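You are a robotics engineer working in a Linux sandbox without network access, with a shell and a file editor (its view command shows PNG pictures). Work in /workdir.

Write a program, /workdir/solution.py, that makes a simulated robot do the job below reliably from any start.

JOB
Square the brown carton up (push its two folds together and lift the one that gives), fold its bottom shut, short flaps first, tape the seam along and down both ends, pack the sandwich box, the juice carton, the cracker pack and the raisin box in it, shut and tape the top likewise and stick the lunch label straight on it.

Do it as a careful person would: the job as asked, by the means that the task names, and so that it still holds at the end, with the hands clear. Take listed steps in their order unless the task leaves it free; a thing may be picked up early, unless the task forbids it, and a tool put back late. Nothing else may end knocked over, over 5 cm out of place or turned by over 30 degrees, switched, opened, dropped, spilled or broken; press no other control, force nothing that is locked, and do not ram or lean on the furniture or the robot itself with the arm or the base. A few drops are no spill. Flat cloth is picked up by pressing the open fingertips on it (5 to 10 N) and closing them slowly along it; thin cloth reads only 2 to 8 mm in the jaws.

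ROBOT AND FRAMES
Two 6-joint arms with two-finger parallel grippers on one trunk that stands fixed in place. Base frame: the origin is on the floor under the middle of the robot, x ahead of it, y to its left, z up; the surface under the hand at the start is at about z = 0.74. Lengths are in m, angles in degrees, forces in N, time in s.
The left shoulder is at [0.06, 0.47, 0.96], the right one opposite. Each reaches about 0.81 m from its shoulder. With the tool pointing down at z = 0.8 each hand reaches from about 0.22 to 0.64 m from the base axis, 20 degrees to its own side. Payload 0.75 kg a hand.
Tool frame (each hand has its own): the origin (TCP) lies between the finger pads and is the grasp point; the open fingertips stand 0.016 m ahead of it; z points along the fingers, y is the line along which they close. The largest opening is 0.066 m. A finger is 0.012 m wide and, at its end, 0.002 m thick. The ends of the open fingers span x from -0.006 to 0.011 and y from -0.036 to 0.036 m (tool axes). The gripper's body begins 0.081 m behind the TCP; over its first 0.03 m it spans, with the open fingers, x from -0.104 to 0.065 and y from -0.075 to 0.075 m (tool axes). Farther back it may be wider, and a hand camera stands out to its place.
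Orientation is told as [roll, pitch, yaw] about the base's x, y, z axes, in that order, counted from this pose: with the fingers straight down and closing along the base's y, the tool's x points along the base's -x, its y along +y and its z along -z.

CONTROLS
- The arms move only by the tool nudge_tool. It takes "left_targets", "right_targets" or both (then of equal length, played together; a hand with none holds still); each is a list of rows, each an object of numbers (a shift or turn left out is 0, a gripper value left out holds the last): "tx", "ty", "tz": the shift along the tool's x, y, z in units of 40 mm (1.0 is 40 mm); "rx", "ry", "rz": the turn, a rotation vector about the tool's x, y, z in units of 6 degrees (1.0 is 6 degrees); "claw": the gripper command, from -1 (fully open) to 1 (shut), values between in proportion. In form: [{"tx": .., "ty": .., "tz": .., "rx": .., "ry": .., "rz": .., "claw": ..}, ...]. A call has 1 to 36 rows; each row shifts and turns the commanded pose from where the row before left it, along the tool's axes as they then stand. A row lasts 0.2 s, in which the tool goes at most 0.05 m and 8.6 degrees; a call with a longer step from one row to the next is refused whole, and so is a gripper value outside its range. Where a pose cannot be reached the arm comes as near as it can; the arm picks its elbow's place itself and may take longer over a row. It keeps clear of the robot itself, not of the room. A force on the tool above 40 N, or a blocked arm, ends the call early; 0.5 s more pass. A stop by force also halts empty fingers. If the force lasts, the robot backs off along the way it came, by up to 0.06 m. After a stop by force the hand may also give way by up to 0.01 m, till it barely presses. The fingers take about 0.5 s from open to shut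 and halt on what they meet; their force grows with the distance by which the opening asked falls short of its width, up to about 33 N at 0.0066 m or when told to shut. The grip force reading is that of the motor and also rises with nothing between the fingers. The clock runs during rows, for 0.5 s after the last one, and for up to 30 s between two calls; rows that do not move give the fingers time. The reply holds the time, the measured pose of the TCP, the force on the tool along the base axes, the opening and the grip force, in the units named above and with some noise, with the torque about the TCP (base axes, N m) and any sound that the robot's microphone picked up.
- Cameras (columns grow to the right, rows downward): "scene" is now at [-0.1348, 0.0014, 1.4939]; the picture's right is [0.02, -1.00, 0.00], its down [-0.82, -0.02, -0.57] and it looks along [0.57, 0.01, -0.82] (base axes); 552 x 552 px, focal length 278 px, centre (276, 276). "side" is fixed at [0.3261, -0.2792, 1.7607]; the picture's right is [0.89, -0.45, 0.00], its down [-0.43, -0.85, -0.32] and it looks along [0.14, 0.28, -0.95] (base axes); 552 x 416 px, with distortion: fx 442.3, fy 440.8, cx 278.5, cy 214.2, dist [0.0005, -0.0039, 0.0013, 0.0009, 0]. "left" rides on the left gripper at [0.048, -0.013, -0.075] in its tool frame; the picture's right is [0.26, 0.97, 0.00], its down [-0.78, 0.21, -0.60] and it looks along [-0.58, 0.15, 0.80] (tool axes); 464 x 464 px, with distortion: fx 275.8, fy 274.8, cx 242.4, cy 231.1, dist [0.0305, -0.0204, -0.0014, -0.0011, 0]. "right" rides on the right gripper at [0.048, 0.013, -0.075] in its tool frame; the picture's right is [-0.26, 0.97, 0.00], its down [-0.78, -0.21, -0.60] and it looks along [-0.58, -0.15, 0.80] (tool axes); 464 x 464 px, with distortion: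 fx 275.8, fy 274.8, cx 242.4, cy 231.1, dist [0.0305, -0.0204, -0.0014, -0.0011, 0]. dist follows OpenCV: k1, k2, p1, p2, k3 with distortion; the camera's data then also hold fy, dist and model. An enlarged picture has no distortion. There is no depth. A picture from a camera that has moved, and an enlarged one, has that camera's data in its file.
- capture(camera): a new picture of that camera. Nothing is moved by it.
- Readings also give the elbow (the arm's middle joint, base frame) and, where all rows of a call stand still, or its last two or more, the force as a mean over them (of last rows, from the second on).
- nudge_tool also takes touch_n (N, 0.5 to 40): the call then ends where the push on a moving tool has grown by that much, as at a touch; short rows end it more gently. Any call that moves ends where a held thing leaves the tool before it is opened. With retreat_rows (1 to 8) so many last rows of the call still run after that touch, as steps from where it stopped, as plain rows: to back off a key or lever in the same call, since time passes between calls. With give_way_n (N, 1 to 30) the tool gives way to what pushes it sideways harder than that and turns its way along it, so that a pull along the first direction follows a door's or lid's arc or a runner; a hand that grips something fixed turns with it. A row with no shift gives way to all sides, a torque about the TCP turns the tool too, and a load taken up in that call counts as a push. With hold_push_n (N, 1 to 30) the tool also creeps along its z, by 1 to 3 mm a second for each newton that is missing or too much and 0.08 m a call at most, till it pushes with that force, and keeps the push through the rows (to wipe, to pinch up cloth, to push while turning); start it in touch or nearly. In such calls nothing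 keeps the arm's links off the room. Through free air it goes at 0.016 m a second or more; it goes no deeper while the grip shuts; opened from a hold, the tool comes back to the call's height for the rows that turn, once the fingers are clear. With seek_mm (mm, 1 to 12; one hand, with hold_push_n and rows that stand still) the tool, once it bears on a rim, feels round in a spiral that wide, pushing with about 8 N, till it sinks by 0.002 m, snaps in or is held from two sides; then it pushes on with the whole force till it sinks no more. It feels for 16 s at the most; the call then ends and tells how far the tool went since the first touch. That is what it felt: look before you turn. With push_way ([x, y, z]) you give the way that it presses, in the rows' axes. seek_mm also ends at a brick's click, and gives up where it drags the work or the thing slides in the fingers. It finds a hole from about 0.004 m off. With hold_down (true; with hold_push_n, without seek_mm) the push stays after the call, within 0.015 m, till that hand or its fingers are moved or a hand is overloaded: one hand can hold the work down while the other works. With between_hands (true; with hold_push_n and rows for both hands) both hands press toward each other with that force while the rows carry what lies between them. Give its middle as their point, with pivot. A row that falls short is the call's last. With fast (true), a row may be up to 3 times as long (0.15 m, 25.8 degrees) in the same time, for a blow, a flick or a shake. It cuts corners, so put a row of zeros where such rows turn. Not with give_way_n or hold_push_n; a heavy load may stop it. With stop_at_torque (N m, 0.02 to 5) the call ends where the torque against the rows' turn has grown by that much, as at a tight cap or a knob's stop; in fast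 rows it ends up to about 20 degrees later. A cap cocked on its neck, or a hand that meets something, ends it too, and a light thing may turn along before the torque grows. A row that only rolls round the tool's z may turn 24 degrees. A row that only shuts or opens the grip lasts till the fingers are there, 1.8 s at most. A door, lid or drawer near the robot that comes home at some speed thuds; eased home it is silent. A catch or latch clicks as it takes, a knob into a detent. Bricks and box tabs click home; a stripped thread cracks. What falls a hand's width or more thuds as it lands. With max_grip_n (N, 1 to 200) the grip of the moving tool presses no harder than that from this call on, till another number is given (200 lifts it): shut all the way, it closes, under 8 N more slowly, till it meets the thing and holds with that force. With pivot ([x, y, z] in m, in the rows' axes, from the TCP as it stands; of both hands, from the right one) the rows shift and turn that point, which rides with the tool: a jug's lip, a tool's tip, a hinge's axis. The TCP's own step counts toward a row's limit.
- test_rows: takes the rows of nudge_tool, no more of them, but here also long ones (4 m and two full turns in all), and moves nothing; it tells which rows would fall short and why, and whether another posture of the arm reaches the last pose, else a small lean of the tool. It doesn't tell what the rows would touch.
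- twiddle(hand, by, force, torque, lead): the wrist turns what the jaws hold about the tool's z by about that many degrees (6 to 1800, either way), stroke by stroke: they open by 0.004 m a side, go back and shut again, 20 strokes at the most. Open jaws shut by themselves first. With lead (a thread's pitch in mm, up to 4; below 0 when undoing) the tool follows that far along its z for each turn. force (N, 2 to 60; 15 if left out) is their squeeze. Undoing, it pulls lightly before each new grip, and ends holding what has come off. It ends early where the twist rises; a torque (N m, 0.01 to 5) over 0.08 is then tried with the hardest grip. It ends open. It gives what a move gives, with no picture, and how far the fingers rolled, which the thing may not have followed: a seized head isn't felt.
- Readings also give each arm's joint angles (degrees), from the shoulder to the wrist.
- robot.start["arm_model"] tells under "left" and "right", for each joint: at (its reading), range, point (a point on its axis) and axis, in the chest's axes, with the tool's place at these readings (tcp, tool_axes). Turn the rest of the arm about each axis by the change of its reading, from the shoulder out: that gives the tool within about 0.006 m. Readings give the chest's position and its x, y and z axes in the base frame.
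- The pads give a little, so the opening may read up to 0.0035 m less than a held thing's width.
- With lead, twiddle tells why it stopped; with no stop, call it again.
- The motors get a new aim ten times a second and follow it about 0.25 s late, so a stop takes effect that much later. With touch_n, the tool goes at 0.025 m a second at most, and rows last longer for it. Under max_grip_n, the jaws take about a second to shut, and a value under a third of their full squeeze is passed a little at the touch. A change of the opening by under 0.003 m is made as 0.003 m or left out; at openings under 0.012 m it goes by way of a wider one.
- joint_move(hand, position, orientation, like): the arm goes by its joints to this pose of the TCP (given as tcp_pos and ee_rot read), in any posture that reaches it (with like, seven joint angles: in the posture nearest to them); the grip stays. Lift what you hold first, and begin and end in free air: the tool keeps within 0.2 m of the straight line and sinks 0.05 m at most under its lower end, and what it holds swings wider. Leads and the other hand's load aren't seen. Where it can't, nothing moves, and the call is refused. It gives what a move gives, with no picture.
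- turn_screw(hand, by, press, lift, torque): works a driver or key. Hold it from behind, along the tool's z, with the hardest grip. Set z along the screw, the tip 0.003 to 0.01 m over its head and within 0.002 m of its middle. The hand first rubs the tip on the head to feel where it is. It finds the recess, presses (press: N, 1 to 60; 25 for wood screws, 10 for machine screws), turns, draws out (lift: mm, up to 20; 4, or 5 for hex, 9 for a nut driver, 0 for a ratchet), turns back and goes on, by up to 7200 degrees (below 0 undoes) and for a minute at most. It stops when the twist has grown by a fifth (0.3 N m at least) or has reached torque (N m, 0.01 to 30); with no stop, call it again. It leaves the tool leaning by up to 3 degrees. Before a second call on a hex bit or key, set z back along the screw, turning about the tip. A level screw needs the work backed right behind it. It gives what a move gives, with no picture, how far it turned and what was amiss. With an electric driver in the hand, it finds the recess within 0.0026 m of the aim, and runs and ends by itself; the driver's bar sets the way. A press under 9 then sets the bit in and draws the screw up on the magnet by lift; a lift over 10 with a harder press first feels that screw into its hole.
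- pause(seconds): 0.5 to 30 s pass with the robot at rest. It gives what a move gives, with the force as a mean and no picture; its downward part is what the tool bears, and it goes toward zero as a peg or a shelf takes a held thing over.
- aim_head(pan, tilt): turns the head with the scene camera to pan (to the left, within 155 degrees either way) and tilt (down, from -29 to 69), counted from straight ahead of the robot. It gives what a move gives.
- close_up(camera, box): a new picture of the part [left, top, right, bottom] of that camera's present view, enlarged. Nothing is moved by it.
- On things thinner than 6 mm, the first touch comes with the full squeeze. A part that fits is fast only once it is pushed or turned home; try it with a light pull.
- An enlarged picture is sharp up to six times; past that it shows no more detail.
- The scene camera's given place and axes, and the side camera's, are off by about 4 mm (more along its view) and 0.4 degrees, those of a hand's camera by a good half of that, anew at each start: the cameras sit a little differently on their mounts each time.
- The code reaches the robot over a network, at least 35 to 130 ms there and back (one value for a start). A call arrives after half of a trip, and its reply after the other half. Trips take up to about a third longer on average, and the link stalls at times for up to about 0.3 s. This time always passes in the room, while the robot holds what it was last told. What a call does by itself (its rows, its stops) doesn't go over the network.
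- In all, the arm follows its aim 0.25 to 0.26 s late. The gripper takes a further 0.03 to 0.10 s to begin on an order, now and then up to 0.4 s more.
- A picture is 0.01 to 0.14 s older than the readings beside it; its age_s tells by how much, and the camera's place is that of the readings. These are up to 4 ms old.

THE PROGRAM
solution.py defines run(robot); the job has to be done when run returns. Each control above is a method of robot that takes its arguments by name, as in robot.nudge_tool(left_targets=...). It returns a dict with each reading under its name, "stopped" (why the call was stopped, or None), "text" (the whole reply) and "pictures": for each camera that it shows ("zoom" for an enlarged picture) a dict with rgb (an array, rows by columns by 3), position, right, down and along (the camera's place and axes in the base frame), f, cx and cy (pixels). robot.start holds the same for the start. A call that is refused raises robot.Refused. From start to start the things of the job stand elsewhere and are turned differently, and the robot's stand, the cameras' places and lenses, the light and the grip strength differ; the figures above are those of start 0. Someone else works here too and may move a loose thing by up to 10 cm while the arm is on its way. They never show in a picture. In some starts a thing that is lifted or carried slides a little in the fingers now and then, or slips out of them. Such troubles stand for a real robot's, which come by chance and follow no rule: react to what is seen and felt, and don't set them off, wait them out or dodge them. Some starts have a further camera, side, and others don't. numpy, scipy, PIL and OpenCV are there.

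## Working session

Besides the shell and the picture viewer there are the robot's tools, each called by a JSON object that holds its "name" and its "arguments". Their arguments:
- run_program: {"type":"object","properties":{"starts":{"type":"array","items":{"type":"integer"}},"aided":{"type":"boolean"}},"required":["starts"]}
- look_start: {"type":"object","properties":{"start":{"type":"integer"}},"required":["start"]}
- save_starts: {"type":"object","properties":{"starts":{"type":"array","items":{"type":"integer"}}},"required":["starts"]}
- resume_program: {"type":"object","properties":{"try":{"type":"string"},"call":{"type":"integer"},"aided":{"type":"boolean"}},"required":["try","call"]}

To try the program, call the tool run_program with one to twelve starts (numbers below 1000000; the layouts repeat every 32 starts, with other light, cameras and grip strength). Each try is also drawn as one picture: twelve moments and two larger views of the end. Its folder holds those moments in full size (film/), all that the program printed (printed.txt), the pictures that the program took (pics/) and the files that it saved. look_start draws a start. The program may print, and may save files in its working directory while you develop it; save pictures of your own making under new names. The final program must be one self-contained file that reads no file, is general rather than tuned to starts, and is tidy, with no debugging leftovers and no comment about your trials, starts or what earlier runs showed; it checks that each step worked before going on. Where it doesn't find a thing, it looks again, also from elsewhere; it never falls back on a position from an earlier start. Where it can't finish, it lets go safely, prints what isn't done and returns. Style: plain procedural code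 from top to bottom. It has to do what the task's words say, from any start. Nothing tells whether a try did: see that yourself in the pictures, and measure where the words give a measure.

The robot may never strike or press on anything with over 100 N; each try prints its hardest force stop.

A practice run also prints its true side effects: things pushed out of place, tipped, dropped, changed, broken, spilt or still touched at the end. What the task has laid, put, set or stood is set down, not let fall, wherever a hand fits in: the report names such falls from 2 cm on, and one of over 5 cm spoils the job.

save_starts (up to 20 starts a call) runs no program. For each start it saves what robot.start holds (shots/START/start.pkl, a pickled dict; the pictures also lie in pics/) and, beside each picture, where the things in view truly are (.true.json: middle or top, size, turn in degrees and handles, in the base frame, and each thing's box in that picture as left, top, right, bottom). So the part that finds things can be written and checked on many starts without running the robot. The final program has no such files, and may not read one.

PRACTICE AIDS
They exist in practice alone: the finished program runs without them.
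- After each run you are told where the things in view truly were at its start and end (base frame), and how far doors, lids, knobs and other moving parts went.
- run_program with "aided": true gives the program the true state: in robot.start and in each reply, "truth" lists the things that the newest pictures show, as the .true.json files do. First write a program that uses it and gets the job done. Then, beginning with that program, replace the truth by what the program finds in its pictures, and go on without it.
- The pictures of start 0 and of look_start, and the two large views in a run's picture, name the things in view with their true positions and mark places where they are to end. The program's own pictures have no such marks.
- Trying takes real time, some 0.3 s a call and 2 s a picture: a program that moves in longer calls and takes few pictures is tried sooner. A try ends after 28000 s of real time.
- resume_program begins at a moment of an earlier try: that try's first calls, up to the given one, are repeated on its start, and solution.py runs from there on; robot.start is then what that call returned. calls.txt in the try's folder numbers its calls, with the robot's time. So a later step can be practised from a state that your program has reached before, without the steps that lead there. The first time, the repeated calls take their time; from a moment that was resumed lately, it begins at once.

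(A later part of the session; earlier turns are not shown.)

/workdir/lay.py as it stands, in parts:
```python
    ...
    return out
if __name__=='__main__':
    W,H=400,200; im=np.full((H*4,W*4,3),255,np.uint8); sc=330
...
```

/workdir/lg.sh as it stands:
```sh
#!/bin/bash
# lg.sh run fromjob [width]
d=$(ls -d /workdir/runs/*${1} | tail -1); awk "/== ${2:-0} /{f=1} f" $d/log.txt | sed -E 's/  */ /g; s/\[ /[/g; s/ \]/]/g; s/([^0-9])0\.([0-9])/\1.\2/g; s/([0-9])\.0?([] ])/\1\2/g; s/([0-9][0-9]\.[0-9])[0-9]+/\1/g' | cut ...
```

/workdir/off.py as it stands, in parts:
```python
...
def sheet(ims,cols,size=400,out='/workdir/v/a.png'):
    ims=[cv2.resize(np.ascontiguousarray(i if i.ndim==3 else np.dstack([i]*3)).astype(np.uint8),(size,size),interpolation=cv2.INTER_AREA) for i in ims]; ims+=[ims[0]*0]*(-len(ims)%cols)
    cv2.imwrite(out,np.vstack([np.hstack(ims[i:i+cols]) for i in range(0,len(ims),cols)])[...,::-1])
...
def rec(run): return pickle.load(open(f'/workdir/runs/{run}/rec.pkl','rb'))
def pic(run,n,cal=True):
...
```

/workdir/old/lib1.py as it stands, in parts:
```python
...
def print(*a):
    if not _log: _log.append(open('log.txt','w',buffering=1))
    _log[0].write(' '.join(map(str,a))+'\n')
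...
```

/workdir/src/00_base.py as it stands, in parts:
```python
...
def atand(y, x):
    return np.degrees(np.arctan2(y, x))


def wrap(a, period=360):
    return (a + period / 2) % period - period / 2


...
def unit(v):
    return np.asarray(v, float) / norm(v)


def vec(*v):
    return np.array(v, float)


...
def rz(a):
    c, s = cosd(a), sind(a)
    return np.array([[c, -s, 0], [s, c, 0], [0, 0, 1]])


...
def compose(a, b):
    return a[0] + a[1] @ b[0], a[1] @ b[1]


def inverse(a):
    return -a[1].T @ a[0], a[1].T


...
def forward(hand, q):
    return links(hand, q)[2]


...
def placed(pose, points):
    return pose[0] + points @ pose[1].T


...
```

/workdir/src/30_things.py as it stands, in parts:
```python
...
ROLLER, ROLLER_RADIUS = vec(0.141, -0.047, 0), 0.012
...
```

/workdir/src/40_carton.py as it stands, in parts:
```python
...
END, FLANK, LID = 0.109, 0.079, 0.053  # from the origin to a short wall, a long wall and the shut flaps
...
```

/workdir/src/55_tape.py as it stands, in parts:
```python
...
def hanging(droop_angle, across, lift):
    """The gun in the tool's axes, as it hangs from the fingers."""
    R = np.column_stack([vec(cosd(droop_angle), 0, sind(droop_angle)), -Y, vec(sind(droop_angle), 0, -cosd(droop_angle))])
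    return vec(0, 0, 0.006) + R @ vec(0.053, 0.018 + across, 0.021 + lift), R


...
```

{"name": "run_program", "arguments": {"starts": [4,13,0], "aided": true}}

```text
start 4: the program ran to its end; ended at 965 s after 562 calls; force stops 0; side effects: lunch label is still touched; picture: runs/060_start4/film.png
truly, at the start (base frame, m): brown carton middle [0.454, 0.088, 0.742], turned -88.0 degrees; sandwich box middle [0.513, 0.387, 0.764], turned -86.0 degrees; brown carton inside top [0.409, 0.086, 0.819], turned -88.0 degrees; juice carton middle [0.435, 0.382, 0.763], turned -86.0 degrees; cracker pack middle [0.362, 0.378, 0.758], turned -86.0 degrees; raisin box middle [0.292, 0.373, 0.755], turned -86.0 degrees; lunch label middle [0.497, -0.257, 0.815], turned -59.0 degrees; lunch tray middle [0.405, 0.38, 0.745], turned -86.0 degrees; brown carton back bottom flap middle [0.37, -0.065, 0.751], turned to 0.4 degrees (shut 90.0, open 0.0); brown carton front bottom flap middle [0.365, 0.085, 0.742], turned to 0.0 degrees (shut 90.0, open 0.0); brown carton left bottom flap middle [0.368, 0.115, 0.748], turned to 0.0 degrees (shut 90.0, open 0.0); brown carton back wall middle [0.459, -0.062, 0.751], turned to 178.0 degrees (shut 90.0, open 0.0); brown carton left wall middle [0.453, 0.118, 0.748], turned to 2.0 degrees (shut 90.0, open 0.0); brown carton left top flap middle [0.538, 0.121, 0.748], turned to 0.0 degrees (shut 90.0, open 0.0); teal t-shirt middle [0.708, 0.509, 0.788], its own corners (two of the hem, then the upper outer ends) [[0.716, 0.415, 0.748], [0.689, 0.519, 0.746], [0.837, 0.428, 0.756], [0.648, 0.44, 0.745]], the middle of its top edge [0.74, 0.619, 0.749], 12% lying open; brown carton front top flap middle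 [0.543, 0.091, 0.742], turned to 0.0 degrees (shut 90.0, open 0.0)
truly, at the end (base frame, m): brown carton middle [0.381, 0.019, 0.792], turned -28.0 degrees; sandwich box middle [0.297, -0.012, 0.767], turned 57.0 degrees; juice carton middle [0.407, -0.067, 0.766], turned -116.0 degrees; cracker pack middle [0.356, -0.035, 0.757], turned 59.0 degrees; raisin box middle [0.366, -0.018, 0.782], turned 61.0 degrees; lunch label middle [0.433, -0.27, 1.225], turned -54.0 degrees; lunch tray middle [0.405, 0.38, 0.745], turned -86.0 degrees
truly, parts that move: brown carton back bottom flap turns from 90 (shut) to 0 (open) degrees: 0.4 at the start, -0.8 to 90.3 on the way, 90 at the end; brown carton front bottom flap turns from 90 (shut) to 0 (open) degrees: 0 at the start, -1.3 to 90.3 on the way, 90 at the end; brown carton left bottom flap turns from 90 (shut) to 0 (open) degrees: 0 at the start, 0 to 128.7 on the way, 89.7 at the end; brown carton back wall turns from 90 (shut) to 0 (open) degrees: 178 at the start, 45 to 178 on the way, 92.5 at the end; brown carton left wall turns from 90 (shut) to 0 (open) degrees: 2 at the start, 2 to 135 on the way, 87.5 at the end; brown carton left top flap turns from 90 (shut) to 0 (open) degrees: 0 at the start, 0 to 120.6 on the way, 90 at the end; brown carton front top flap turns from 90 (shut) to 0 (open) degrees: 0 at the start, -0.2 to 90.3 on the way, 90.3 at the end; brown carton back top flap turns from 90 (shut) to 0 (open) degrees: 0 at the start, -1.4 to 90.3 on the way, 90.1 at the end
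Stopped, since it found no way there; nothing moved. Not done: stick the label on

start 13: the program ran to its end; ended at 977 s after 578 calls; force stops 0; side effects: lunch label is still touched; picture: runs/060_start13/film.png
truly, at the start (base frame, m): brown carton middle [0.434, 0.088, 0.742], turned -79.0 degrees; sandwich box middle [0.519, 0.501, 0.764], turned 3.0 degrees; brown carton inside top [0.391, 0.079, 0.818], turned -79.0 degrees; juice carton middle [0.524, 0.423, 0.763], turned 3.0 degrees; cracker pack middle [0.527, 0.35, 0.758], turned 3.0 degrees; raisin box middle [0.531, 0.28, 0.755], turned 3.0 degrees; lunch label middle [0.506, -0.289, 0.815], turned -84.0 degrees; brown carton back bottom flap middle [0.375, -0.076, 0.751], turned to 0.0 degrees (shut 90.0, open 0.0); brown carton back wall middle [0.462, -0.06, 0.751], turned to 178.0 degrees (shut 90.0, open 0.0); brown carton front bottom flap middle [0.347, 0.071, 0.742], turned to 0.0 degrees (shut 90.0, open 0.0); brown carton left bottom flap middle [0.345, 0.102, 0.748], turned to 0.0 degrees (shut 90.0, open 0.0); brown carton left wall middle [0.429, 0.117, 0.748], turned to 2.0 degrees (shut 90.0, open 0.0); brown carton back top flap middle [0.549, -0.043, 0.751], turned to 0.0 degrees (shut 90.0, open 0.0); brown carton front top flap middle [0.522, 0.104, 0.742], turned to 0.0 degrees (shut 90.0, open 0.0); brown carton left top flap middle [0.512, 0.133, 0.748], turned to 0.0 degrees (shut 90.0, open 0.0); lunch tray middle [0.525, 0.393, 0.745], turned 3.0 degrees
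truly, at the end (base frame, m): brown carton middle [0.387, 0.022, 0.792], turned -27.0 degrees; sandwich box middle [0.297, -0.015, 0.767], turned 64.0 degrees; brown carton inside top [0.352, -0.046, 0.748], turned -27.0 degrees; juice carton middle [0.408, -0.07, 0.766], turned 63.0 degrees; cracker pack middle [0.358, -0.037, 0.757], turned 63.0 degrees; raisin box middle [0.368, -0.017, 0.782], turned 62.0 degrees; lunch label middle [0.21, -0.453, 0.974], turned 24.0 degrees; red tape gun middle [0.362, -0.359, 0.769], turned -87.0 degrees; brown carton back wall middle [0.322, -0.116, 0.792], turned to 92.2 degrees (shut 90.0, open 0.0); brown carton back top flap middle [0.339, -0.083, 0.843], turned to 89.7 degrees (shut 90.0, open 0.0); label feeder middle [0.532, -0.286, 0.777], turned -84.0 degrees
truly, parts that move: brown carton back bottom flap turns from 90 (shut) to 0 (open) degrees: 0 at the start, 0 to 90.4 on the way, 90 at the end; brown carton back wall turns from 90 (shut) to 0 (open) degrees: 178 at the start, 45 to 178 on the way, 92.2 at the end; brown carton front bottom flap turns from 90 (shut) to 0 (open) degrees: 0 at the start, -1.4 to 90.3 on the way, 90 at the end; brown carton left bottom flap turns from 90 (shut) to 0 (open) degrees: 0 at the start, 0 to 134.8 on the way, 89.7 at the end; brown carton left wall turns from 90 (shut) to 0 (open) degrees: 2 at the start, 2 to 135 on the way, 87.8 at the end; brown carton back top flap turns from 90 (shut) to 0 (open) degrees: 0 at the start, -1.3 to 90.3 on the way, 89.7 at the end; brown carton front top flap turns from 90 (shut) to 0 (open) degrees: 0 at the start, 0 to 90.3 on the way, 90.3 at the end; brown carton left top flap turns from 90 (shut) to 0 (open) degrees: 0 at the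 start, 0 to 122.8 on the way, 90 at the end
Stopped, since it found no way there; nothing moved. Not done: stick the label on

start 0: the program ran to its end; ended at 1040 s after 575 calls; force stops 0; side effects: lunch label is still touched; picture: runs/060_start0/film.png
truly, at the start (base frame, m): brown carton middle [0.455, -0.082, 0.742], turned -106.0 degrees; sandwich box middle [0.504, 0.152, 0.764], turned -158.0 degrees; brown carton inside top [0.412, -0.07, 0.819], turned -106.0 degrees; juice carton middle [0.475, 0.225, 0.763], turned -158.0 degrees; cracker pack middle [0.448, 0.293, 0.758], turned -158.0 degrees; raisin box middle [0.422, 0.358, 0.755], turned -158.0 degrees; lunch label middle [0.543, -0.368, 0.815], turned -102.0 degrees; lunch tray middle [0.464, 0.253, 0.745], turned -158.0 degrees; brown carton front bottom flap middle [0.37, -0.057, 0.742], turned to 0.0 degrees (shut 90.0, open 0.0); brown carton left bottom flap middle [0.382, -0.029, 0.749], turned to 0.0 degrees (shut 90.0, open 0.0); brown carton back bottom flap middle [0.328, -0.201, 0.751], turned to 0.0 degrees (shut 90.0, open 0.0); brown carton left wall middle [0.463, -0.053, 0.749], turned to 2.0 degrees (shut 90.0, open 0.0); brown carton back wall middle [0.413, -0.226, 0.751], turned to 178.0 degrees (shut 90.0, open 0.0); brown carton left top flap middle [0.545, -0.077, 0.749], turned to 0.0 degrees (shut 90.0, open 0.0); brown carton front top flap middle [0.54, -0.107, 0.742], turned to 0.0 degrees (shut 90.0, open 0.0); brown carton back top flap middle [0.498, -0.251, 0.751], turned to 0.0 degrees (shut 90.0, open 0.0)
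truly, at the end (base frame, m): brown carton middle [0.395, 0.02, 0.792], turned -29.0 degrees; sandwich box middle [0.309, -0.007, 0.767], turned 58.0 degrees; brown carton inside top [0.357, -0.046, 0.748], turned -29.0 degrees; juice carton middle [0.412, -0.071, 0.766], turned -120.0 degrees; cracker pack middle [0.363, -0.038, 0.758], turned -120.0 degrees; raisin box middle [0.376, -0.018, 0.782], turned -120.0 degrees; lunch label middle [0.199, -0.464, 0.981], turned 26.0 degrees; red tape gun middle [0.369, -0.443, 0.769], turned -83.0 degrees; brown carton back wall middle [0.325, -0.117, 0.792], turned to 92.6 degrees (shut 90.0, open 0.0); lunch tray middle [0.464, 0.253, 0.745], turned -158.0 degrees; brown carton back top flap middle [0.344, -0.083, 0.843], turned to 89.9 degrees (shut 90.0, open 0.0)
truly, parts that move: brown carton front bottom flap turns from 90 (shut) to 0 (open) degrees: 0 at the start, -1.6 to 90.3 on the way, 90 at the end; brown carton left bottom flap turns from 90 (shut) to 0 (open) degrees: 0 at the start, 0 to 134.4 on the way, 89.7 at the end; brown carton back bottom flap turns from 90 (shut) to 0 (open) degrees: 0 at the start, 0 to 90.3 on the way, 90 at the end; brown carton left wall turns from 90 (shut) to 0 (open) degrees: 2 at the start, 2 to 135 on the way, 87.4 at the end; brown carton back wall turns from 90 (shut) to 0 (open) degrees: 178 at the start, 45 to 178 on the way, 92.6 at the end; brown carton left top flap turns from 90 (shut) to 0 (open) degrees: 0 at the start, 0 to 123.4 on the way, 90 at the end; brown carton front top flap turns from 90 (shut) to 0 (open) degrees: 0 at the start, -0.4 to 90.3 on the way, 90.3 at the end; brown carton back top flap turns from 90 (shut) to 0 (open) degrees: 0 at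 the start, -1.5 to 90.2 on the way, 89.9 at the end
Stopped, since it found no way there; nothing moved. Not done: stick the label on
```

```bash
cd /workdir; ./lg.sh 060_start4 1 150 | grep -v "^\[[0-9]*\] \(clamped\|rolled\|down\|ruler\|touch\|top\|edge\|wall\|[0-9]\+\|over\|creasing\) |" | head -170
```

```text
[55] == 1 square_up t=92 cpu=5
[56] seen on its side [.461 .015] [-88 90 0 0 0 0] .010 | m[.457 .013 .746] y-88 t0 
[57] place [.14] 35.3
[57] place [.39 .04 -93 .13] .780
[57] place [.011 .056] .000
[61] confirm [-1 0 0] 4
[67] seen on its side [.398 .041] [-92 89 0 0 0 0] .000 | m[.393 .039 .746] y-92 t0 
[68] place [.135] .920
[68] place [.39 .04 -93 .13] .780
[72] confirm [0 0 0] 0
[94] seen on its side [.388 -.022] [-91 -1 0 0 0 0] .030 | m[.384 -.024 .819] y-90 t0 rw=91
[94] == 2 stand_bottom_up t=176 cpu=10
[95] seen on its side [.388 -.022] [-91 -1 0 0 0 0] .040 3217 | m[.384 -.024 .819] y-90 t0 rw=91
[95] place [.36 -.01 -102] .230
[103] confirm [0 0 0] 0
[119] seen bottom up [.356 -.008] [-101 2 2 3 -1 3] .060 7039 | m[.351 -.009 .866] y-100 t90 lw=88 rw=88
[119] == 3 fold_short_flaps bottom up t=223 cpu=14
[120] seen bottom up [.356 -.007] [-101 2 3 0 -1 2] .060 | m[.351 -.009 .866] y-100 t90 lw=88 rw=88
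[123] confirm [0 0 0] 0
[131] seen bottom up [.359 -.003] [-102 2 81 85 -3 3] .040 | m[.352 -.005 .866] y-101 t90 lbf=77 lw=87 rbf=82 rw=87
[131] == 4 turn_for_taping bottom up t=256 cpu=17
[132] seen bottom up [.359 -.003] [-102 2 81 84 -3 3] .040 | m[.352 -.005 .866] y-101 t90 lbf=77 lw=87 rbf=82 rw=87
[132] place [.355 -.05 -26.5] 3.180
[132] here 4045.0
[135] confirm [0 0 0] 0
[137] flap .002
[142] seen bottom up [.361 -.05] [-26 4 78 84 -2 2] .060 | m[.355 -.053 .866] y-26 t90 lbf=77 rbf=81
[142] place [.355 -.05 -26.5] 3.180
[142] here 6.169
[142] == 5 fold_long_flaps bottom up t=279 cpu=22
[143] seen bottom up [.359 -.05] [-26 4 75 83 -2 2] .050 | m[.355 -.053 .866] y-26 t90 lbf=77 rbf=81
[147] confirm [1 0 0] 119
[172] seen bottom up [.355 -.054] [-26 3 87 91 55 52] .040 | m[.351 -.056 .866] y-26 t90 fbf=52 ftf=2 lbf=89 rbf=89
[172] == 6 tape_seam bottom up t=347 cpu=24
[173] seen bottom up [.355 -.054] [-26 4 88 91 54 52] .040 | m[.351 -.056 .866] y-26 t90 fbf=52 ftf=2 lbf=89 rbf=89
[178] gun [-2.437 -6.75 0] .908
[181] gun width .022
[185] held [50 .001 .003] .638 .022
[185] gun err [0 -6 -7] tilt 94 84
[187] confirm [0 1 0] 168
[194] heard: rip
[194] bear 8.000 [16.7 3.9 -1.2]
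[195] bear 16.0 [20 5.9 -.1]
[198] heard: rip
[200] bear 5.700 [7.7 7.9 8.9]
[201] bear 6.200 [6.6 6.4 11.2]
[203] heard: rip
[209] bear -1.100 [5 3.7 9.5]
[210] heard: rip
[210] bear -1.400 [-.8 -2.7 1.6]
[212] heard: rip, rip, rip, rip
[217] heard: rip
[217] bear 8.000 [-9.9 16.9 -6.4]
[218] bear 12.4 [-11.1 20.2 -3.4]
[224] heard: snap
[234] seen bottom up [.361 -.05] [-24 4 90 92 89 95] .020 | m[.357 -.051 .866] y-24 t90 fbf=90 lbf=90 rbf=90
[237] tape [.07 .06 .04 .03 .02 .01 0 -.01 -.01 -.02 -.02 -.02 -.02 -.02 -.01 -0 0 .01 .02 .03] [.15 .06 .01 .01] [.13 .12 .11 .11]
[237] == 7 lay_on_end t=449 cpu=28
[239] seen bottom up [.361 -.05] [-23 4 90 92 92 96] .020 2075 | m[.357 -.051 .866] y-24 t90 fbf=90 lbf=90 rbf=90
[239] place [.39 .02 -13] 1.360
[247] confirm [0 1 0] 15
[263] seen on its end [.386 .022] [-11 -4 -2 4 4 -2] .020 1876 | m[.38 .02 .849] y77 t87 
[263] == 8 stand_upright t=500 cpu=32
[264] seen on its end [.384 .022] [-12 -4 2 2 3 0] .020 1664 | m[.38 .02 .849] y77 t87 
[264] place [.355 .05 -102] 2.000
[267] confirm [0 0 0] 0
[269] flap .002
[271] righted | m[.349 .049 .792] y-102 t90 bbf=90 lbf=90 lw=88 rw=88 F [-0 0 5] [1 0 -1]
[275] seen upright [.355 .052] [-102 -3 2 0 -1 3] .010 5702 | m[.349 .049 .792] y-102 t90 lw=88
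[275] == 9 pack sandwich box t=527 cpu=38
[276] seen upright [.355 .052] [-102 -3 2 0 -1 3] .010 | m[.349 .049 .792] y-102 t90 lw=88
[277] inside sandwich box .000
[278] grasps .965
[281] pack [-7.25 7 0] 2.125 .951
[284] width .051
[288] confirm [0 0 0] 0
[291] stowed | m[.35 .05 .792] y-103 t90 bbf=90 fbf=90 lbf=90 lw=88 rbf=90 F [-1 -0 2] [0 0 -0]
[291] l p[.401 .089 .809] d[-1.7 -.2 .5] a.5 F[-1.2 -.1 2] w.0506 q[60 39 86 -39 57 69]
[295] seen upright [.356 .052] [77 -3 0 2 3 -1] .010 | m[.35 .05 .792] y-103 t90 lw=88
[296] inside sandwich box .325
[296] == 10 pack juice carton t=558 cpu=40
[297] seen upright [.356 .052] [77 -3 0 2 3 -1] .010 | m[.35 .05 .792] y-103 t90 lw=88
[298] inside juice carton .032
[299] grasps 1.085
[302] pack [-2.75 -6.75 0] 3.625 .749
[305] width .046
[309] confirm [0 0 0] 0
[312] stowed | m[.35 .05 .792] y-103 t90 bbf=90 fbf=90 lbf=90 rbf=90 rw=88 F [-0 2 1] [0 0 0]
[312] l p[.38 -.003 .805] d[0 -.5 .5] a.1 F[-.3 2.3 1.4] w.0465 q[59 37 94 -38 18 90]
[316] seen upright [.356 .052] [77 -3 0 2 3 -1] .010 | m[.35 .05 .792] y-103 t90 lw=88
[317] inside juice carton .684
[317] == 11 pack cracker pack t=589 cpu=43
[318] seen upright [.356 .052] [77 -3 0 2 3 -1] .010 | m[.35 .05 .792] y-103 t90 lw=88
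[319] inside cracker pack .000
[320] grasps 2.306
[323] pack [-4 5.75 0] 1.750 .951
[326] width .043
[330] confirm [0 0 0] 0
[333] stowed | m[.35 .05 .792] y-103 t90 bbf=90 fbf=90 lbf=90 lw=88 rbf=90 rw=88 F [0 -1 5] [0 1 0]
[333] l p[.388 .044 .789] d[-.6 -1 2.2] a.3 F[.2 -.9 4.9] w.0435 q[60 38 93 -42 35 84]
[337] seen upright [.356 .052] [77 -3 0 2 3 -2] .010 | m[.35 .05 .792] y-102 t90 btf=-1 lw=88
[338] inside cracker pack .228
[338] == 12 pack raisin box t=622 cpu=46
[339] seen upright [.356 .052] [77 -3 0 2 3 -2] .010 | m[.35 .05 .792] y-102 t90 btf=-1 lw=88
[340] inside raisin box .000
[341] grasps 4.100
[344] pack [-3.5 4.25 0] .875 .943
[347] width .041
[351] confirm [0 0 0] 0
[354] stowed | m[.35 .05 .792] y-102 t90 bbf=90 fbf=90 lbf=90 lw=88 rbf=90 rw=88 F [1 -1 3] [-0 -0 -0]
[354] l p[.393 .041 .802] d[-1.5 -1.6 .7] a.3 F[.7 -1.3 3.4] w.0409 q[59 38 89 -32 39 72]
[358] seen upright [.356 .052] [77 -3 0 2 3 -2] .010 | m[.35 .05 .792] y-102 t90 btf=-1 lw=88
[359] inside raisin box .492
[359] == 13 fold_short_flaps upright t=653 cpu=48
[360] seen upright [.356 .052] [77 -3 0 2 3 -2] .010 | m[.35 .05 .792] y-102 t90 btf=-1 lw=88
[363] confirm [0 0 0] 0
[371] seen upright [.356 .052] [-103 -3 75 71 -2 3] .010 | m[.35 .05 .792] y-102 t90 btf=-1 ltf=72 lw=88
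[371] == 14 turn_for_taping upright t=686 cpu=50
[372] seen upright [.356 .052] [-103 -3 75 71 -2 3] .010 | m[.35 .05 .792] y-102 t90 btf=-1 ltf=72 lw=88
[372] place [.35 -.05 -28] 3.390
[372] here 4283.8
[375] confirm [-1 -1 0] 233
[377] flap .002
[382] seen upright [.354 -.045] [-28 0 72 73 -2 3] .010 | m[.35 -.049 .792] y-29 t90 
[382] place [.35 -.05 -28] 3.390
[382] here 4.001
[382] == 15 fold_long_flaps upright t=709 cpu=54
[383] seen upright [.355 -.045] [-28 -2 44 74 -2 3] .010 | m[.35 -.049 .792] y-29 t90 
[387] confirm [0 0 0] 0
[412] seen upright [.351 -.05] [-29 -2 84 90 54 50] .010 | m[.348 -.052 .792] y-29 t90 btf=52
[412] == 16 tape_seam upright t=779 cpu=57
[413] seen upright [.351 -.05] [-28 -3 83 89 54 50] .010 | m[.348 -.052 .792] y-29 t90 btf=52
[418] gun [-3 -6.562 0] .948
[421] gun width .022
[425] held [50.7 -.001 .002] .616 .022
[425] gun err [-2 -5 -5] tilt 95 83
[427] confirm [1 0 0] 22
[434] heard: rip
[434] bear 8.000 [13.9 3.8 -2.7]
[435] bear 16.0 [18.9 6.2 -5.2]
[438] heard: rip, rip
[440] bear 3.700 [6.4 6 8.2]
[441] bear 3.900 [4 4.1 11]
[443] heard: rip
[449] bear -.900 [4 2.8 8.1]
[450] bear -1.000 [-.9 -2.9 3.3]
[452] heard: rip, rip, rip, rip, rip
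[457] bear 8.000 [-11 20.2 -3.9]
[458] bear 11.1 [-12.3 20.1 -3.1]
[464] heard: snap
[474] seen upright [.351 -.048] [-28 -1 89 90 86 86] .010 | m[.348 -.05 .792] y-28 t90 btf=90
[477] tape [.1 .09 .07 .06 .05 .03 .02 0 -.01 -.02 -.03 -.04 -.04 -.05 -.05 -.05 -.05 -.05 -.04 -.03] [0 0 -.01 .01] [.17 .16 .16 .15]
[477] == 17 stick_label t=881 cpu=60
[479] seen upright [.351 -.048] [-28 -1 89 90 86 86] .010 | m[.348 -.05 .792] y-28 t90 btf=90
[487] label [-2 -4.5 0] -.250 .803
[492] peeled | m[.348 -.05 .792] y-28 t90 btf=90 ftf=90 rtf=90 rw=88 F [1 0 -1] [2 -1 -3]
[494] TROUBLE it found no way there; nothing moved
[497] right hand out of reach, approached as far as the arm can: row 1 (row 1: the arm can't take that pose from this posture; short by .004 m and 2 d
[505] TROUBLE it found no way there; nothing moved
[509] right hand out of reach, approached as far as the arm can: row 1 (row 1: the arm can't take that pose from this posture; short by .017 m and 7 d
[517] TROUBLE it found no way there; nothing moved
[521] right hand out of reach, approached as far as the arm can: row 1 (row 1: the arm can't take that pose from this posture; short by .018 m and 7 d
[529] TROUBLE it found no way there; nothing moved
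[533] right hand out of reach, approached as far as the arm can: row 2 (row 2: joint 6 at its end (1 is at the shoulder); short by .02 m and 9 degrees
[541] TROUBLE it found no way there; nothing moved
[545] right hand out of reach, approached as far as the arm can: row 1 (row 1: joint 6 at its end (1 is at the shoulder); short by .016 m and 7 degree
[553] TROUBLE it found no way there; nothing moved
[557] right hand out of reach, approached as far as the arm can: row 1 (row 1: joint 6 at its end (1 is at the shoulder); short by .018 m and 7 degree
[562] == end t=965 cpu=62
```

```bash
cd /workdir && for s in 4 13 0; do ./lg.sh 060_start$s 6 150 | grep -E "bear|tape \[|\] (touch|top|edge|wall|down) \||held|gun err|TROU|rip|snap" | sed -E 's/\| m\[([^]]*)\].* F \[[^]]*\]/\1/' | head -52 | tr '\n' ';' | sed 's/heard: //g'; echo; echo; done; cat > t1.py <<'E'
exec(open('off.py').read())
ims=[]
for R in ('060_start4','060_start13','060_start0'):
    L=open(f'runs/{R}/log.txt').read().split('\n'); ns=[int(l[1:l.index(']')]) for l in L if '] tape [' in l]
    P=rec(R)[1]
    for n in ns:
        k=[m for m in sorted(P) if m<=n][-2:]
        ims+=[pic(R,m)['rgb'] for m in k]
sheet(ims,4,380)
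E
python3 t1.py
```

```text
[185] held [50 .001 .003] .638 .022;[185] gun err [0 -6 -7] tilt 94 84;[194] rip;[194] bear 8.000 [16.7 3.9 -1.2];[195] bear 16.0 [20 5.9 -.1];[197] touch .352 -.053 .866 [21 5 -1];[198] rip;[200] bear 5.700 [7.7 7.9 8.9];[201] bear 6.200 [6.6 6.4 11.2];[203] rip;[204] top .352 -.052 .866 [7 4 10];[209] bear -1.100 [5 3.7 9.5];[210] rip;[210] bear -1.400 [-.8 -2.7 1.6];[212] rip, rip, rip, rip;[214] edge .352 -.052 .866 [2 -12 -7];[217] rip;[217] bear 8.000 [-9.9 16.9 -6.4];[218] bear 12.4 [-11.1 20.2 -3.4];[220] wall .352 -.052 .866 [-12 21 -2];[222] down .359 -.051 .866 [-12 8 9];[224] snap;[237] tape [.07 .06 .04 .03 .02 .01 0 -.01 -.01 -.02 -.02 -.02 -.02 -.02 -.01 -0 0 .01 .02 .03] [.15 .06 .01 .01] [.13 .12 .11 .11];[254] down .388 .021 .852 [-10 -18 6];[425] held [50.7 -.001 .002] .616 .022;[425] gun err [-2 -5 -5] tilt 95 83;[434] rip;[434] bear 8.000 [13.9 3.8 -2.7];[435] bear 16.0 [18.9 6.2 -5.2];[437] touch .348 -.051 .792 [19 4 -6];[438] rip, rip;[440] bear 3.700 [6.4 6 8.2];[441] bear 3.900 [4 4.1 11];[443] rip;[444] top .347 -.051 .792 [6 6 9];[449] bear -.900 [4 2.8 8.1];[450] bear -1.000 [-.9 -2.9 3.3];[452] rip, rip, rip, rip, rip;[454] edge .347 -.051 .792 [1 -12 -6];[457] bear 8.000 [-11 20.2 -3.9];[458] bear 11.1 [-12.3 20.1 -3.1];[460] wall .348 -.051 .792 [-13 20 -2];[462] down .348 -.051 .792 [-13 10 11];[464] snap;[477] tape [.1 .09 .07 .06 .05 .03 .02 0 -.01 -.02 -.03 -.04 -.04 -.05 -.05 -.05 -.05 -.05 -.04 -.03] [0 0 -.01 .01] [.17 .16 .16 .15];[494] TROUBLE it found no way there; nothing moved;[505] TROUBLE it found no way there; nothing moved;[517] TROUBLE it found no way there; nothing moved;[529] TROUBLE it found no way there; nothing moved;[541] TROUBLE it found no way there; nothing moved;[553] TROUBLE it found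 no way there; nothing moved;

[189] held [52 0 .011] .654 .022;[189] gun err [-6 -15 -8] tilt 94 82;[198] rip;[198] bear 8.000 [17.8 4.8 -1.2];[199] bear 16.0 [19.6 6.3 -.6];[201] touch .35 -.076 .866 [20 6 -0];[202] rip;[204] bear 4.800 [7 6.9 8.4];[205] bear 4.900 [7.5 6.9 11.4];[207] rip;[208] top .351 -.075 .866 [7 7 10];[213] bear -1.200 [5.3 5 8.3];[214] rip;[214] bear -1.400 [-2.5 -5.7 -3.1];[216] rip, rip, rip, rip;[218] edge .351 -.075 .866 [2 -12 -7];[221] rip;[221] bear 8.000 [-10.8 19.9 -3];[222] bear 13.7 [-11.5 19 -2.7];[224] wall .351 -.075 .866 [-12 20 -1];[226] down .359 -.075 .866 [-11 10 10];[228] snap;[241] tape [-.02 -.05 -.07 -.1 -.12 -.15 -.16 -.18 -.18 -.2 -.2 -.19 -.2 -.2 -.19 -.18 -.17 -.16 -.15 -.13] [.22 .06 .01 -.01] [.12 .12 .12 .12];[258] down .41 .01 .851 [-10 -14 7];[330] TROUBLE the cracker pack has been moved;[444] held [52 -.001 .009] .647 .022;[444] gun err [-6 -14 -7] tilt 94 82;[453] rip;[453] bear 8.000 [13.6 3.5 -2.2];[454] bear 16.0 [18.3 5.4 -4.3];[456] touch .351 -.046 .792 [20 6 -5];[457] rip, rip;[459] bear 3.800 [7.7 7.5 6.3];[460] bear 4.200 [4.1 5.4 8];[462] rip;[463] top .351 -.046 .792 [6 7 9];[468] bear -.600 [4.6 5.3 7.4];[469] bear -.700 [1.9 1.2 4.1];[471] rip, rip, rip, rip;[473] edge .351 -.046 .792 [1 -13 -4];[476] rip;[476] bear 8.000 [-10.7 22.4 -6.3];[477] bear 12.0 [-10.8 22.7 -4.5];[479] wall .351 -.046 .792 [-12 22 -3];[481] down .351 -.046 .792 [-12 12 8];[483] snap;[496] tape [.11 .09 .07 .05 .02 -.01 -.03 -.06 -.09 -.11 -.12 -.14 -.15 -.16 -.17 -.18 -.18 -.18 -.18 -.17] [.16 -.01 -.01 -0] [.15 .14 .13 .13];[513] TROUBLE it found no way there; nothing moved;[521] TROUBLE it found no way there; nothing moved;[533] TROUBLE it found no way there; nothing moved;[545] TROUBLE it found no way there; nothing moved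;[557] TROUBLE it found no way there; nothing moved;

[185] held [52 .003 .009] .643 .022;[185] gun err [-3 -11 -8] tilt 95 82;[194] rip;[194] bear 8.000 [15.8 4.1 -.9];[195] bear 16.0 [18.6 4.6 -2.3];[197] touch .353 -.072 .866 [19 2 -3];[198] rip;[200] bear 5.600 [8 6.1 8.5];[201] bear 6.000 [6.4 5.2 10];[203] rip;[204] top .353 -.072 .866 [4 4 10];[209] bear -.700 [3.9 2.8 9.8];[210] bear -.700 [-.6 -3.7 2];[212] rip, rip, rip, rip;[214] edge .354 -.071 .866 [1 -10 -8];[217] rip;[217] bear 5.600 [-10.7 19.3 -3.1];[218] bear 7.100 [-11.5 18.9 -3.9];[220] wall .354 -.071 .866 [-11 19 -3];[222] down .359 -.07 .866 [-11 8 10];[224] snap;[237] tape [.12 .1 .09 .08 .07 .05 .04 .03 .02 .01 .01 0 -0 -0 0 .01 .01 .01 .02 .03] [.21 .06 0 0] [.13 .12 .12 .12];[254] down .418 -.008 .853 [-8 -13 5];[441] held [52.7 .003 .008] .639 .022;[441] gun err [-3 -10 -8] tilt 96 81;[450] rip;[450] bear 8.000 [10.2 .7 -5.6];[451] bear 16.0 [17.8 4 -3.8];[453] touch .36 -.048 .792 [19 5 -4];[454] rip, rip;[456] bear 6.100 [7.8 6 7.2];[457] bear 6.700 [2.2 2 8.6];[459] rip;[460] top .359 -.048 .792 [5 4 7];[465] bear -1.000 [4.1 3.6 7.1];[466] bear -.900 [1.1 .1 3];[468] rip, rip, rip, rip;[470] edge .359 -.048 .792 [0 -10 -0];[473] bear 8.000 [-10.8 20.7 -3.5];[474] bear 10.8 [-11.7 21.1 -2.6];[476] wall .359 -.048 .792 [-12 19 -2];[478] down .359 -.048 .792 [-12 12 12];[480] snap;[493] tape [.15 .15 .14 .13 .12 .11 .1 .09 .08 .06 .06 .05 .04 .04 .03 .02 .02 .02 .02 .02] [-.01 0 -0 0] [.14 .14 .14 .13];[510] TROUBLE it found no way there; nothing moved;[518] TROUBLE it found no way there; nothing moved;[530] TROUBLE it found no way there; nothing moved;[542] TROUBLE it found no way there; nothing moved;[554] TROUBLE it found no way there; nothing moved;[566] TROUBLE it found no way there; nothing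 moved;
```

View /workdir/v/a.png

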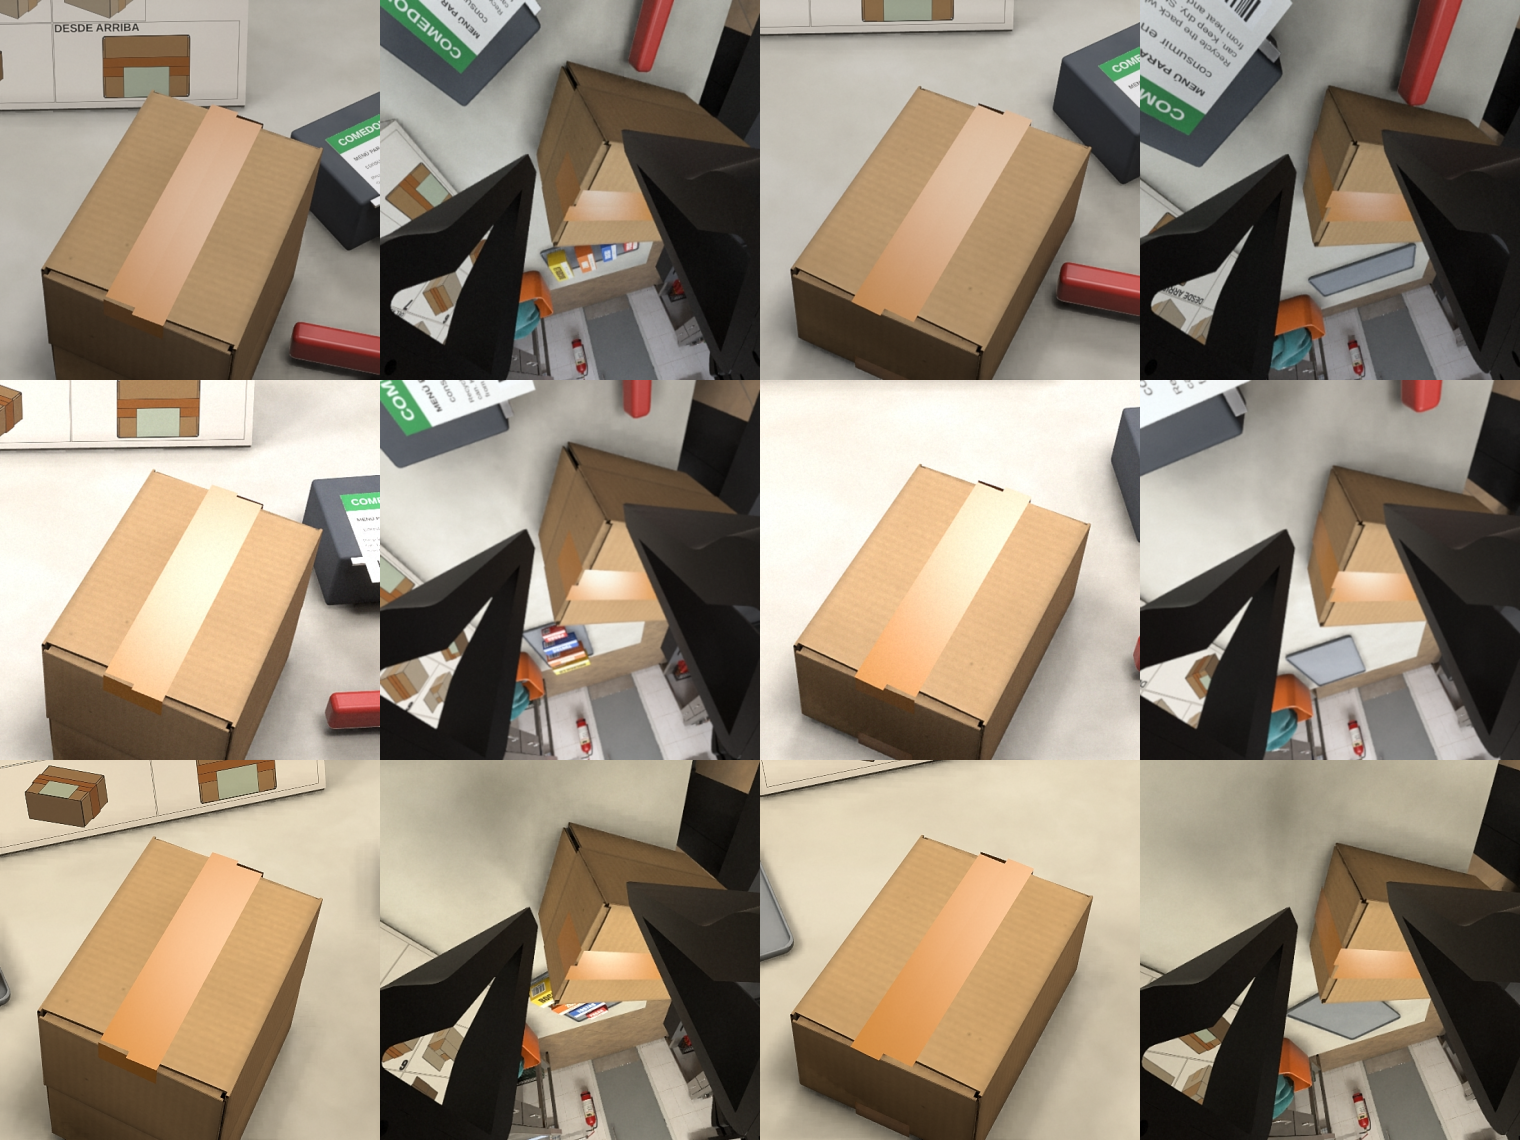

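```bash
cd /workdir && cat > t2.py <<'E'
exec(open('off.py').read())
import re
def gun_truth(t,Rguess):
    c=vec(*t['centre']); h=vec(*t['handles'][0]); d=unit(h-c)   # handle at (-93,-17)
    zg=Rguess[:,2]; zg=unit(zg-d*(zg@d)); A=np.column_stack([d,np.cross(zg,d),zg]); d0=unit(vec(-0.093,-0.017,0)); B=np.column_stack([d0,np.cross(Z,d0),Z])
    return c,A@B.T
def report(R,jobs=(6,16)):
    L=open(f'runs/{R}/log.txt').read().split('\n'); r,P,(head,off,mount)=rec(R)
    for l in L:
        m=re.match(r'\[(\d+)\] +(held|touch|top|edge|wall|down|corner|low) ',l)
        if not m: continue
        n=int(m[1]); 
        if n not in P: continue
        T={x['name']:x for x in (P[n][1]['things'] if isinstance(P[n][1],dict) else P[n][1])}
        if 'red tape gun' not in T: continue
        t=T['red tape gun']
        if t['tilt']<40: continue
        tool=forward('right',P[n][2]['right']+off['right']); g=gun_truth(t,tool[1]@hanging(45,0,0)[1]); h=compose(inverse(tool),g)
        al=atand(h[1][2,0],h[1][0,0]); s=f"{n} {m[2]} alpha {al:.1f} side {np.degrees(np.arcsin(h[1][1,0])):.1f} c {(h[0]*1000).round()} roller {(placed(h,ROLLER)*1000).round()}"
        mm=re.search(r'm\[([^\]]*)\] y(\S+)',l)
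        if mm:
            c=(vec(*map(float,mm[1].split())),rz(wrap(float(mm[2])+28,180)-28)); gc=compose(inverse(c),g)
            s+=f" | roller on carton {((placed(gc,ROLLER)-LID*Z)*1000).round()} lean {atand(gc[1][0,0],-gc[1][2,0]):.0f} blade {((placed(gc,vec(.128,-.023,0))-LID*Z)*1000).round()}"
        else:
            x=[float(v) for v in re.search(r'held \[([^\]]*)\]',l)[1].split()]; s+=f" | believed {x[0]} {(hanging(*x)[0]*1000).round()} roller {(placed(hanging(*x),ROLLER)*1000).round()}"
        print(s)
if __name__=='__main__':
    for R in sys.argv[1:]: report(R)
E
python3 t2.py 060_start4 060_start13 | sed 's/  */ /g'
```

```text
185 held alpha 48.2 side -0.1 c [ 43. -16. 30.] roller [137. 31. 135.] | believed 50.0 [ 52. -19. 31.] roller [143. 28. 139.]
197 touch alpha 48.1 side -6.8 c [ 40. -19. 29.] roller [137. 11. 137.] | roller on carton [124. 4. -42.] lean 6 blade [147. 5. -27.]
204 top alpha 47.0 side -0.7 c [ 44. -15. 30.] roller [140. 31. 133.] | roller on carton [55. -4. 13.] lean 16 blade [75. -3. 32.]
214 edge alpha 46.4 side -1.7 c [ 45. -17. 27.] roller [143. 26. 130.] | roller on carton [-122. -11. -1.] lean 49 blade [-115. -11. 25.]
220 wall alpha 45.0 side 2.8 c [ 47. -13. 26.] roller [145. 41. 124.] | roller on carton [-119. -9. -6.] lean 62 blade [-119. -7. 22.]
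222 down alpha 41.8 side -0.8 c [ 45. -16. 22.] roller [151. 29. 116.] | roller on carton [-121. -11. -6.] lean 68 blade [-124. -9. 21.]
425 held alpha 48.8 side -0.3 c [ 43. -16. 33.] roller [137. 30. 139.] | believed 50.75 [ 51. -17. 32.] roller [141. 30. 142.]
437 touch alpha 48.5 side -7.8 c [ 41. -20. 31.] roller [138. 8. 140.] | roller on carton [124. 5. -44.] lean 7 blade [147. 6. -28.]
444 top alpha 47.9 side -0.3 c [ 44. -14. 32.] roller [139. 32. 136.] | roller on carton [59. -1. 13.] lean 16 blade [78. -0. 32.]
454 edge alpha 47.2 side -1.7 c [ 47. -17. 30.] roller [143. 25. 134.] | roller on carton [-118. -8. 4.] lean 49 blade [-112. -8. 30.]
460 wall alpha 45.1 side 1.6 c [ 46. -15. 28.] roller [145. 36. 127.] | roller on carton [-117. -7. 7.] lean 64 blade [-118. -5. 34.]
462 down alpha 42.1 side -1.6 c [ 46. -17. 24.] roller [151. 26. 120.] | roller on carton [-117. -6. 7.] lean 71 blade [-121. -4. 34.]
189 held alpha 48.2 side 0.1 c [ 41. -17. 34.] roller [135. 31. 139.] | believed 52.0 [ 58. -18. 28.] roller [145. 29. 139.]
201 touch alpha 48.0 side -7.0 c [ 38. -20. 33.] roller [136. 10. 141.] | roller on carton [126. 3. -42.] lean 6 blade [148. 4. -26.]
208 top alpha 45.6 side -0.3 c [ 44. -14. 32.] roller [143. 32. 133.] | roller on carton [56. -9. 13.] lean 16 blade [76. -8. 32.]
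218 edge alpha 47.0 side -1.1 c [ 46. -13. 31.] roller [143. 31. 134.] | roller on carton [-118. -7. 4.] lean 49 blade [-112. -7. 31.]
224 wall alpha 44.7 side 5.2 c [ 47. -11. 28.] roller [144. 49. 124.] | roller on carton [-121. -11. -5.] lean 60 blade [-120. -9. 22.]
226 down alpha 41.0 side -0.0 c [ 47. -14. 24.] roller [153. 33. 117.] | roller on carton [-122. -12. -7.] lean 68 blade [-125. -9. 20.]
444 held alpha 48.3 side -0.1 c [ 40. -17. 35.] roller [135. 30. 140.] | believed 52.0 [ 56. -17. 29.] roller [143. 30. 140.]
456 touch alpha 48.9 side -7.1 c [ 37. -21. 35.] roller [134. 8. 144.] | roller on carton [124. 6. -44.] lean 6 blade [146. 7. -28.]
463 top alpha 45.6 side 0.2 c [ 43. -14. 33.] roller [142. 34. 134.] | roller on carton [56. -8. 13.] lean 15 blade [75. -7. 32.]
473 edge alpha 46.0 side -0.1 c [ 47. -11. 31.] roller [145. 35. 132.] | roller on carton [-118. -13. 5.] lean 49 blade [-112. -12. 31.]
479 wall alpha 42.9 side 4.2 c [ 48. -11. 28.] roller [148. 46. 121.] | roller on carton [-122. -17. -6.] lean 61 blade [-121. -15. 22.]
481 down alpha 39.1 side -0.3 c [ 47. -14. 24.] roller [156. 32. 114.] | roller on carton [-118. -16. -5.] lean 68 blade [-121. -13. 21.]
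```

```bash
cd /workdir && cat > t1.py <<'E'
exec(open('off.py').read())
R='060_start4'; P=rec(R)[1]; print([n for n in P if 170<n<226])
g=lambda im:(255*(im/255.)**0.7).astype(np.uint8)
c=pic(R,176 if 176 in P else 175)
ims=[g(pic(R,n)['rgb'][a:a+s,b:b+s]) for n,a,b,s in ((175,150,200,352),(185,100,100,452),(197,0,150,400),(214,150,0,400),(220,150,0,400),(222,150,0,400))]
sheet(ims,3,520)
E
python3 t1.py
```

```text
[172, 173, 174, 175, 178, 185, 187, 190, 197, 204, 214, 220, 222]
```

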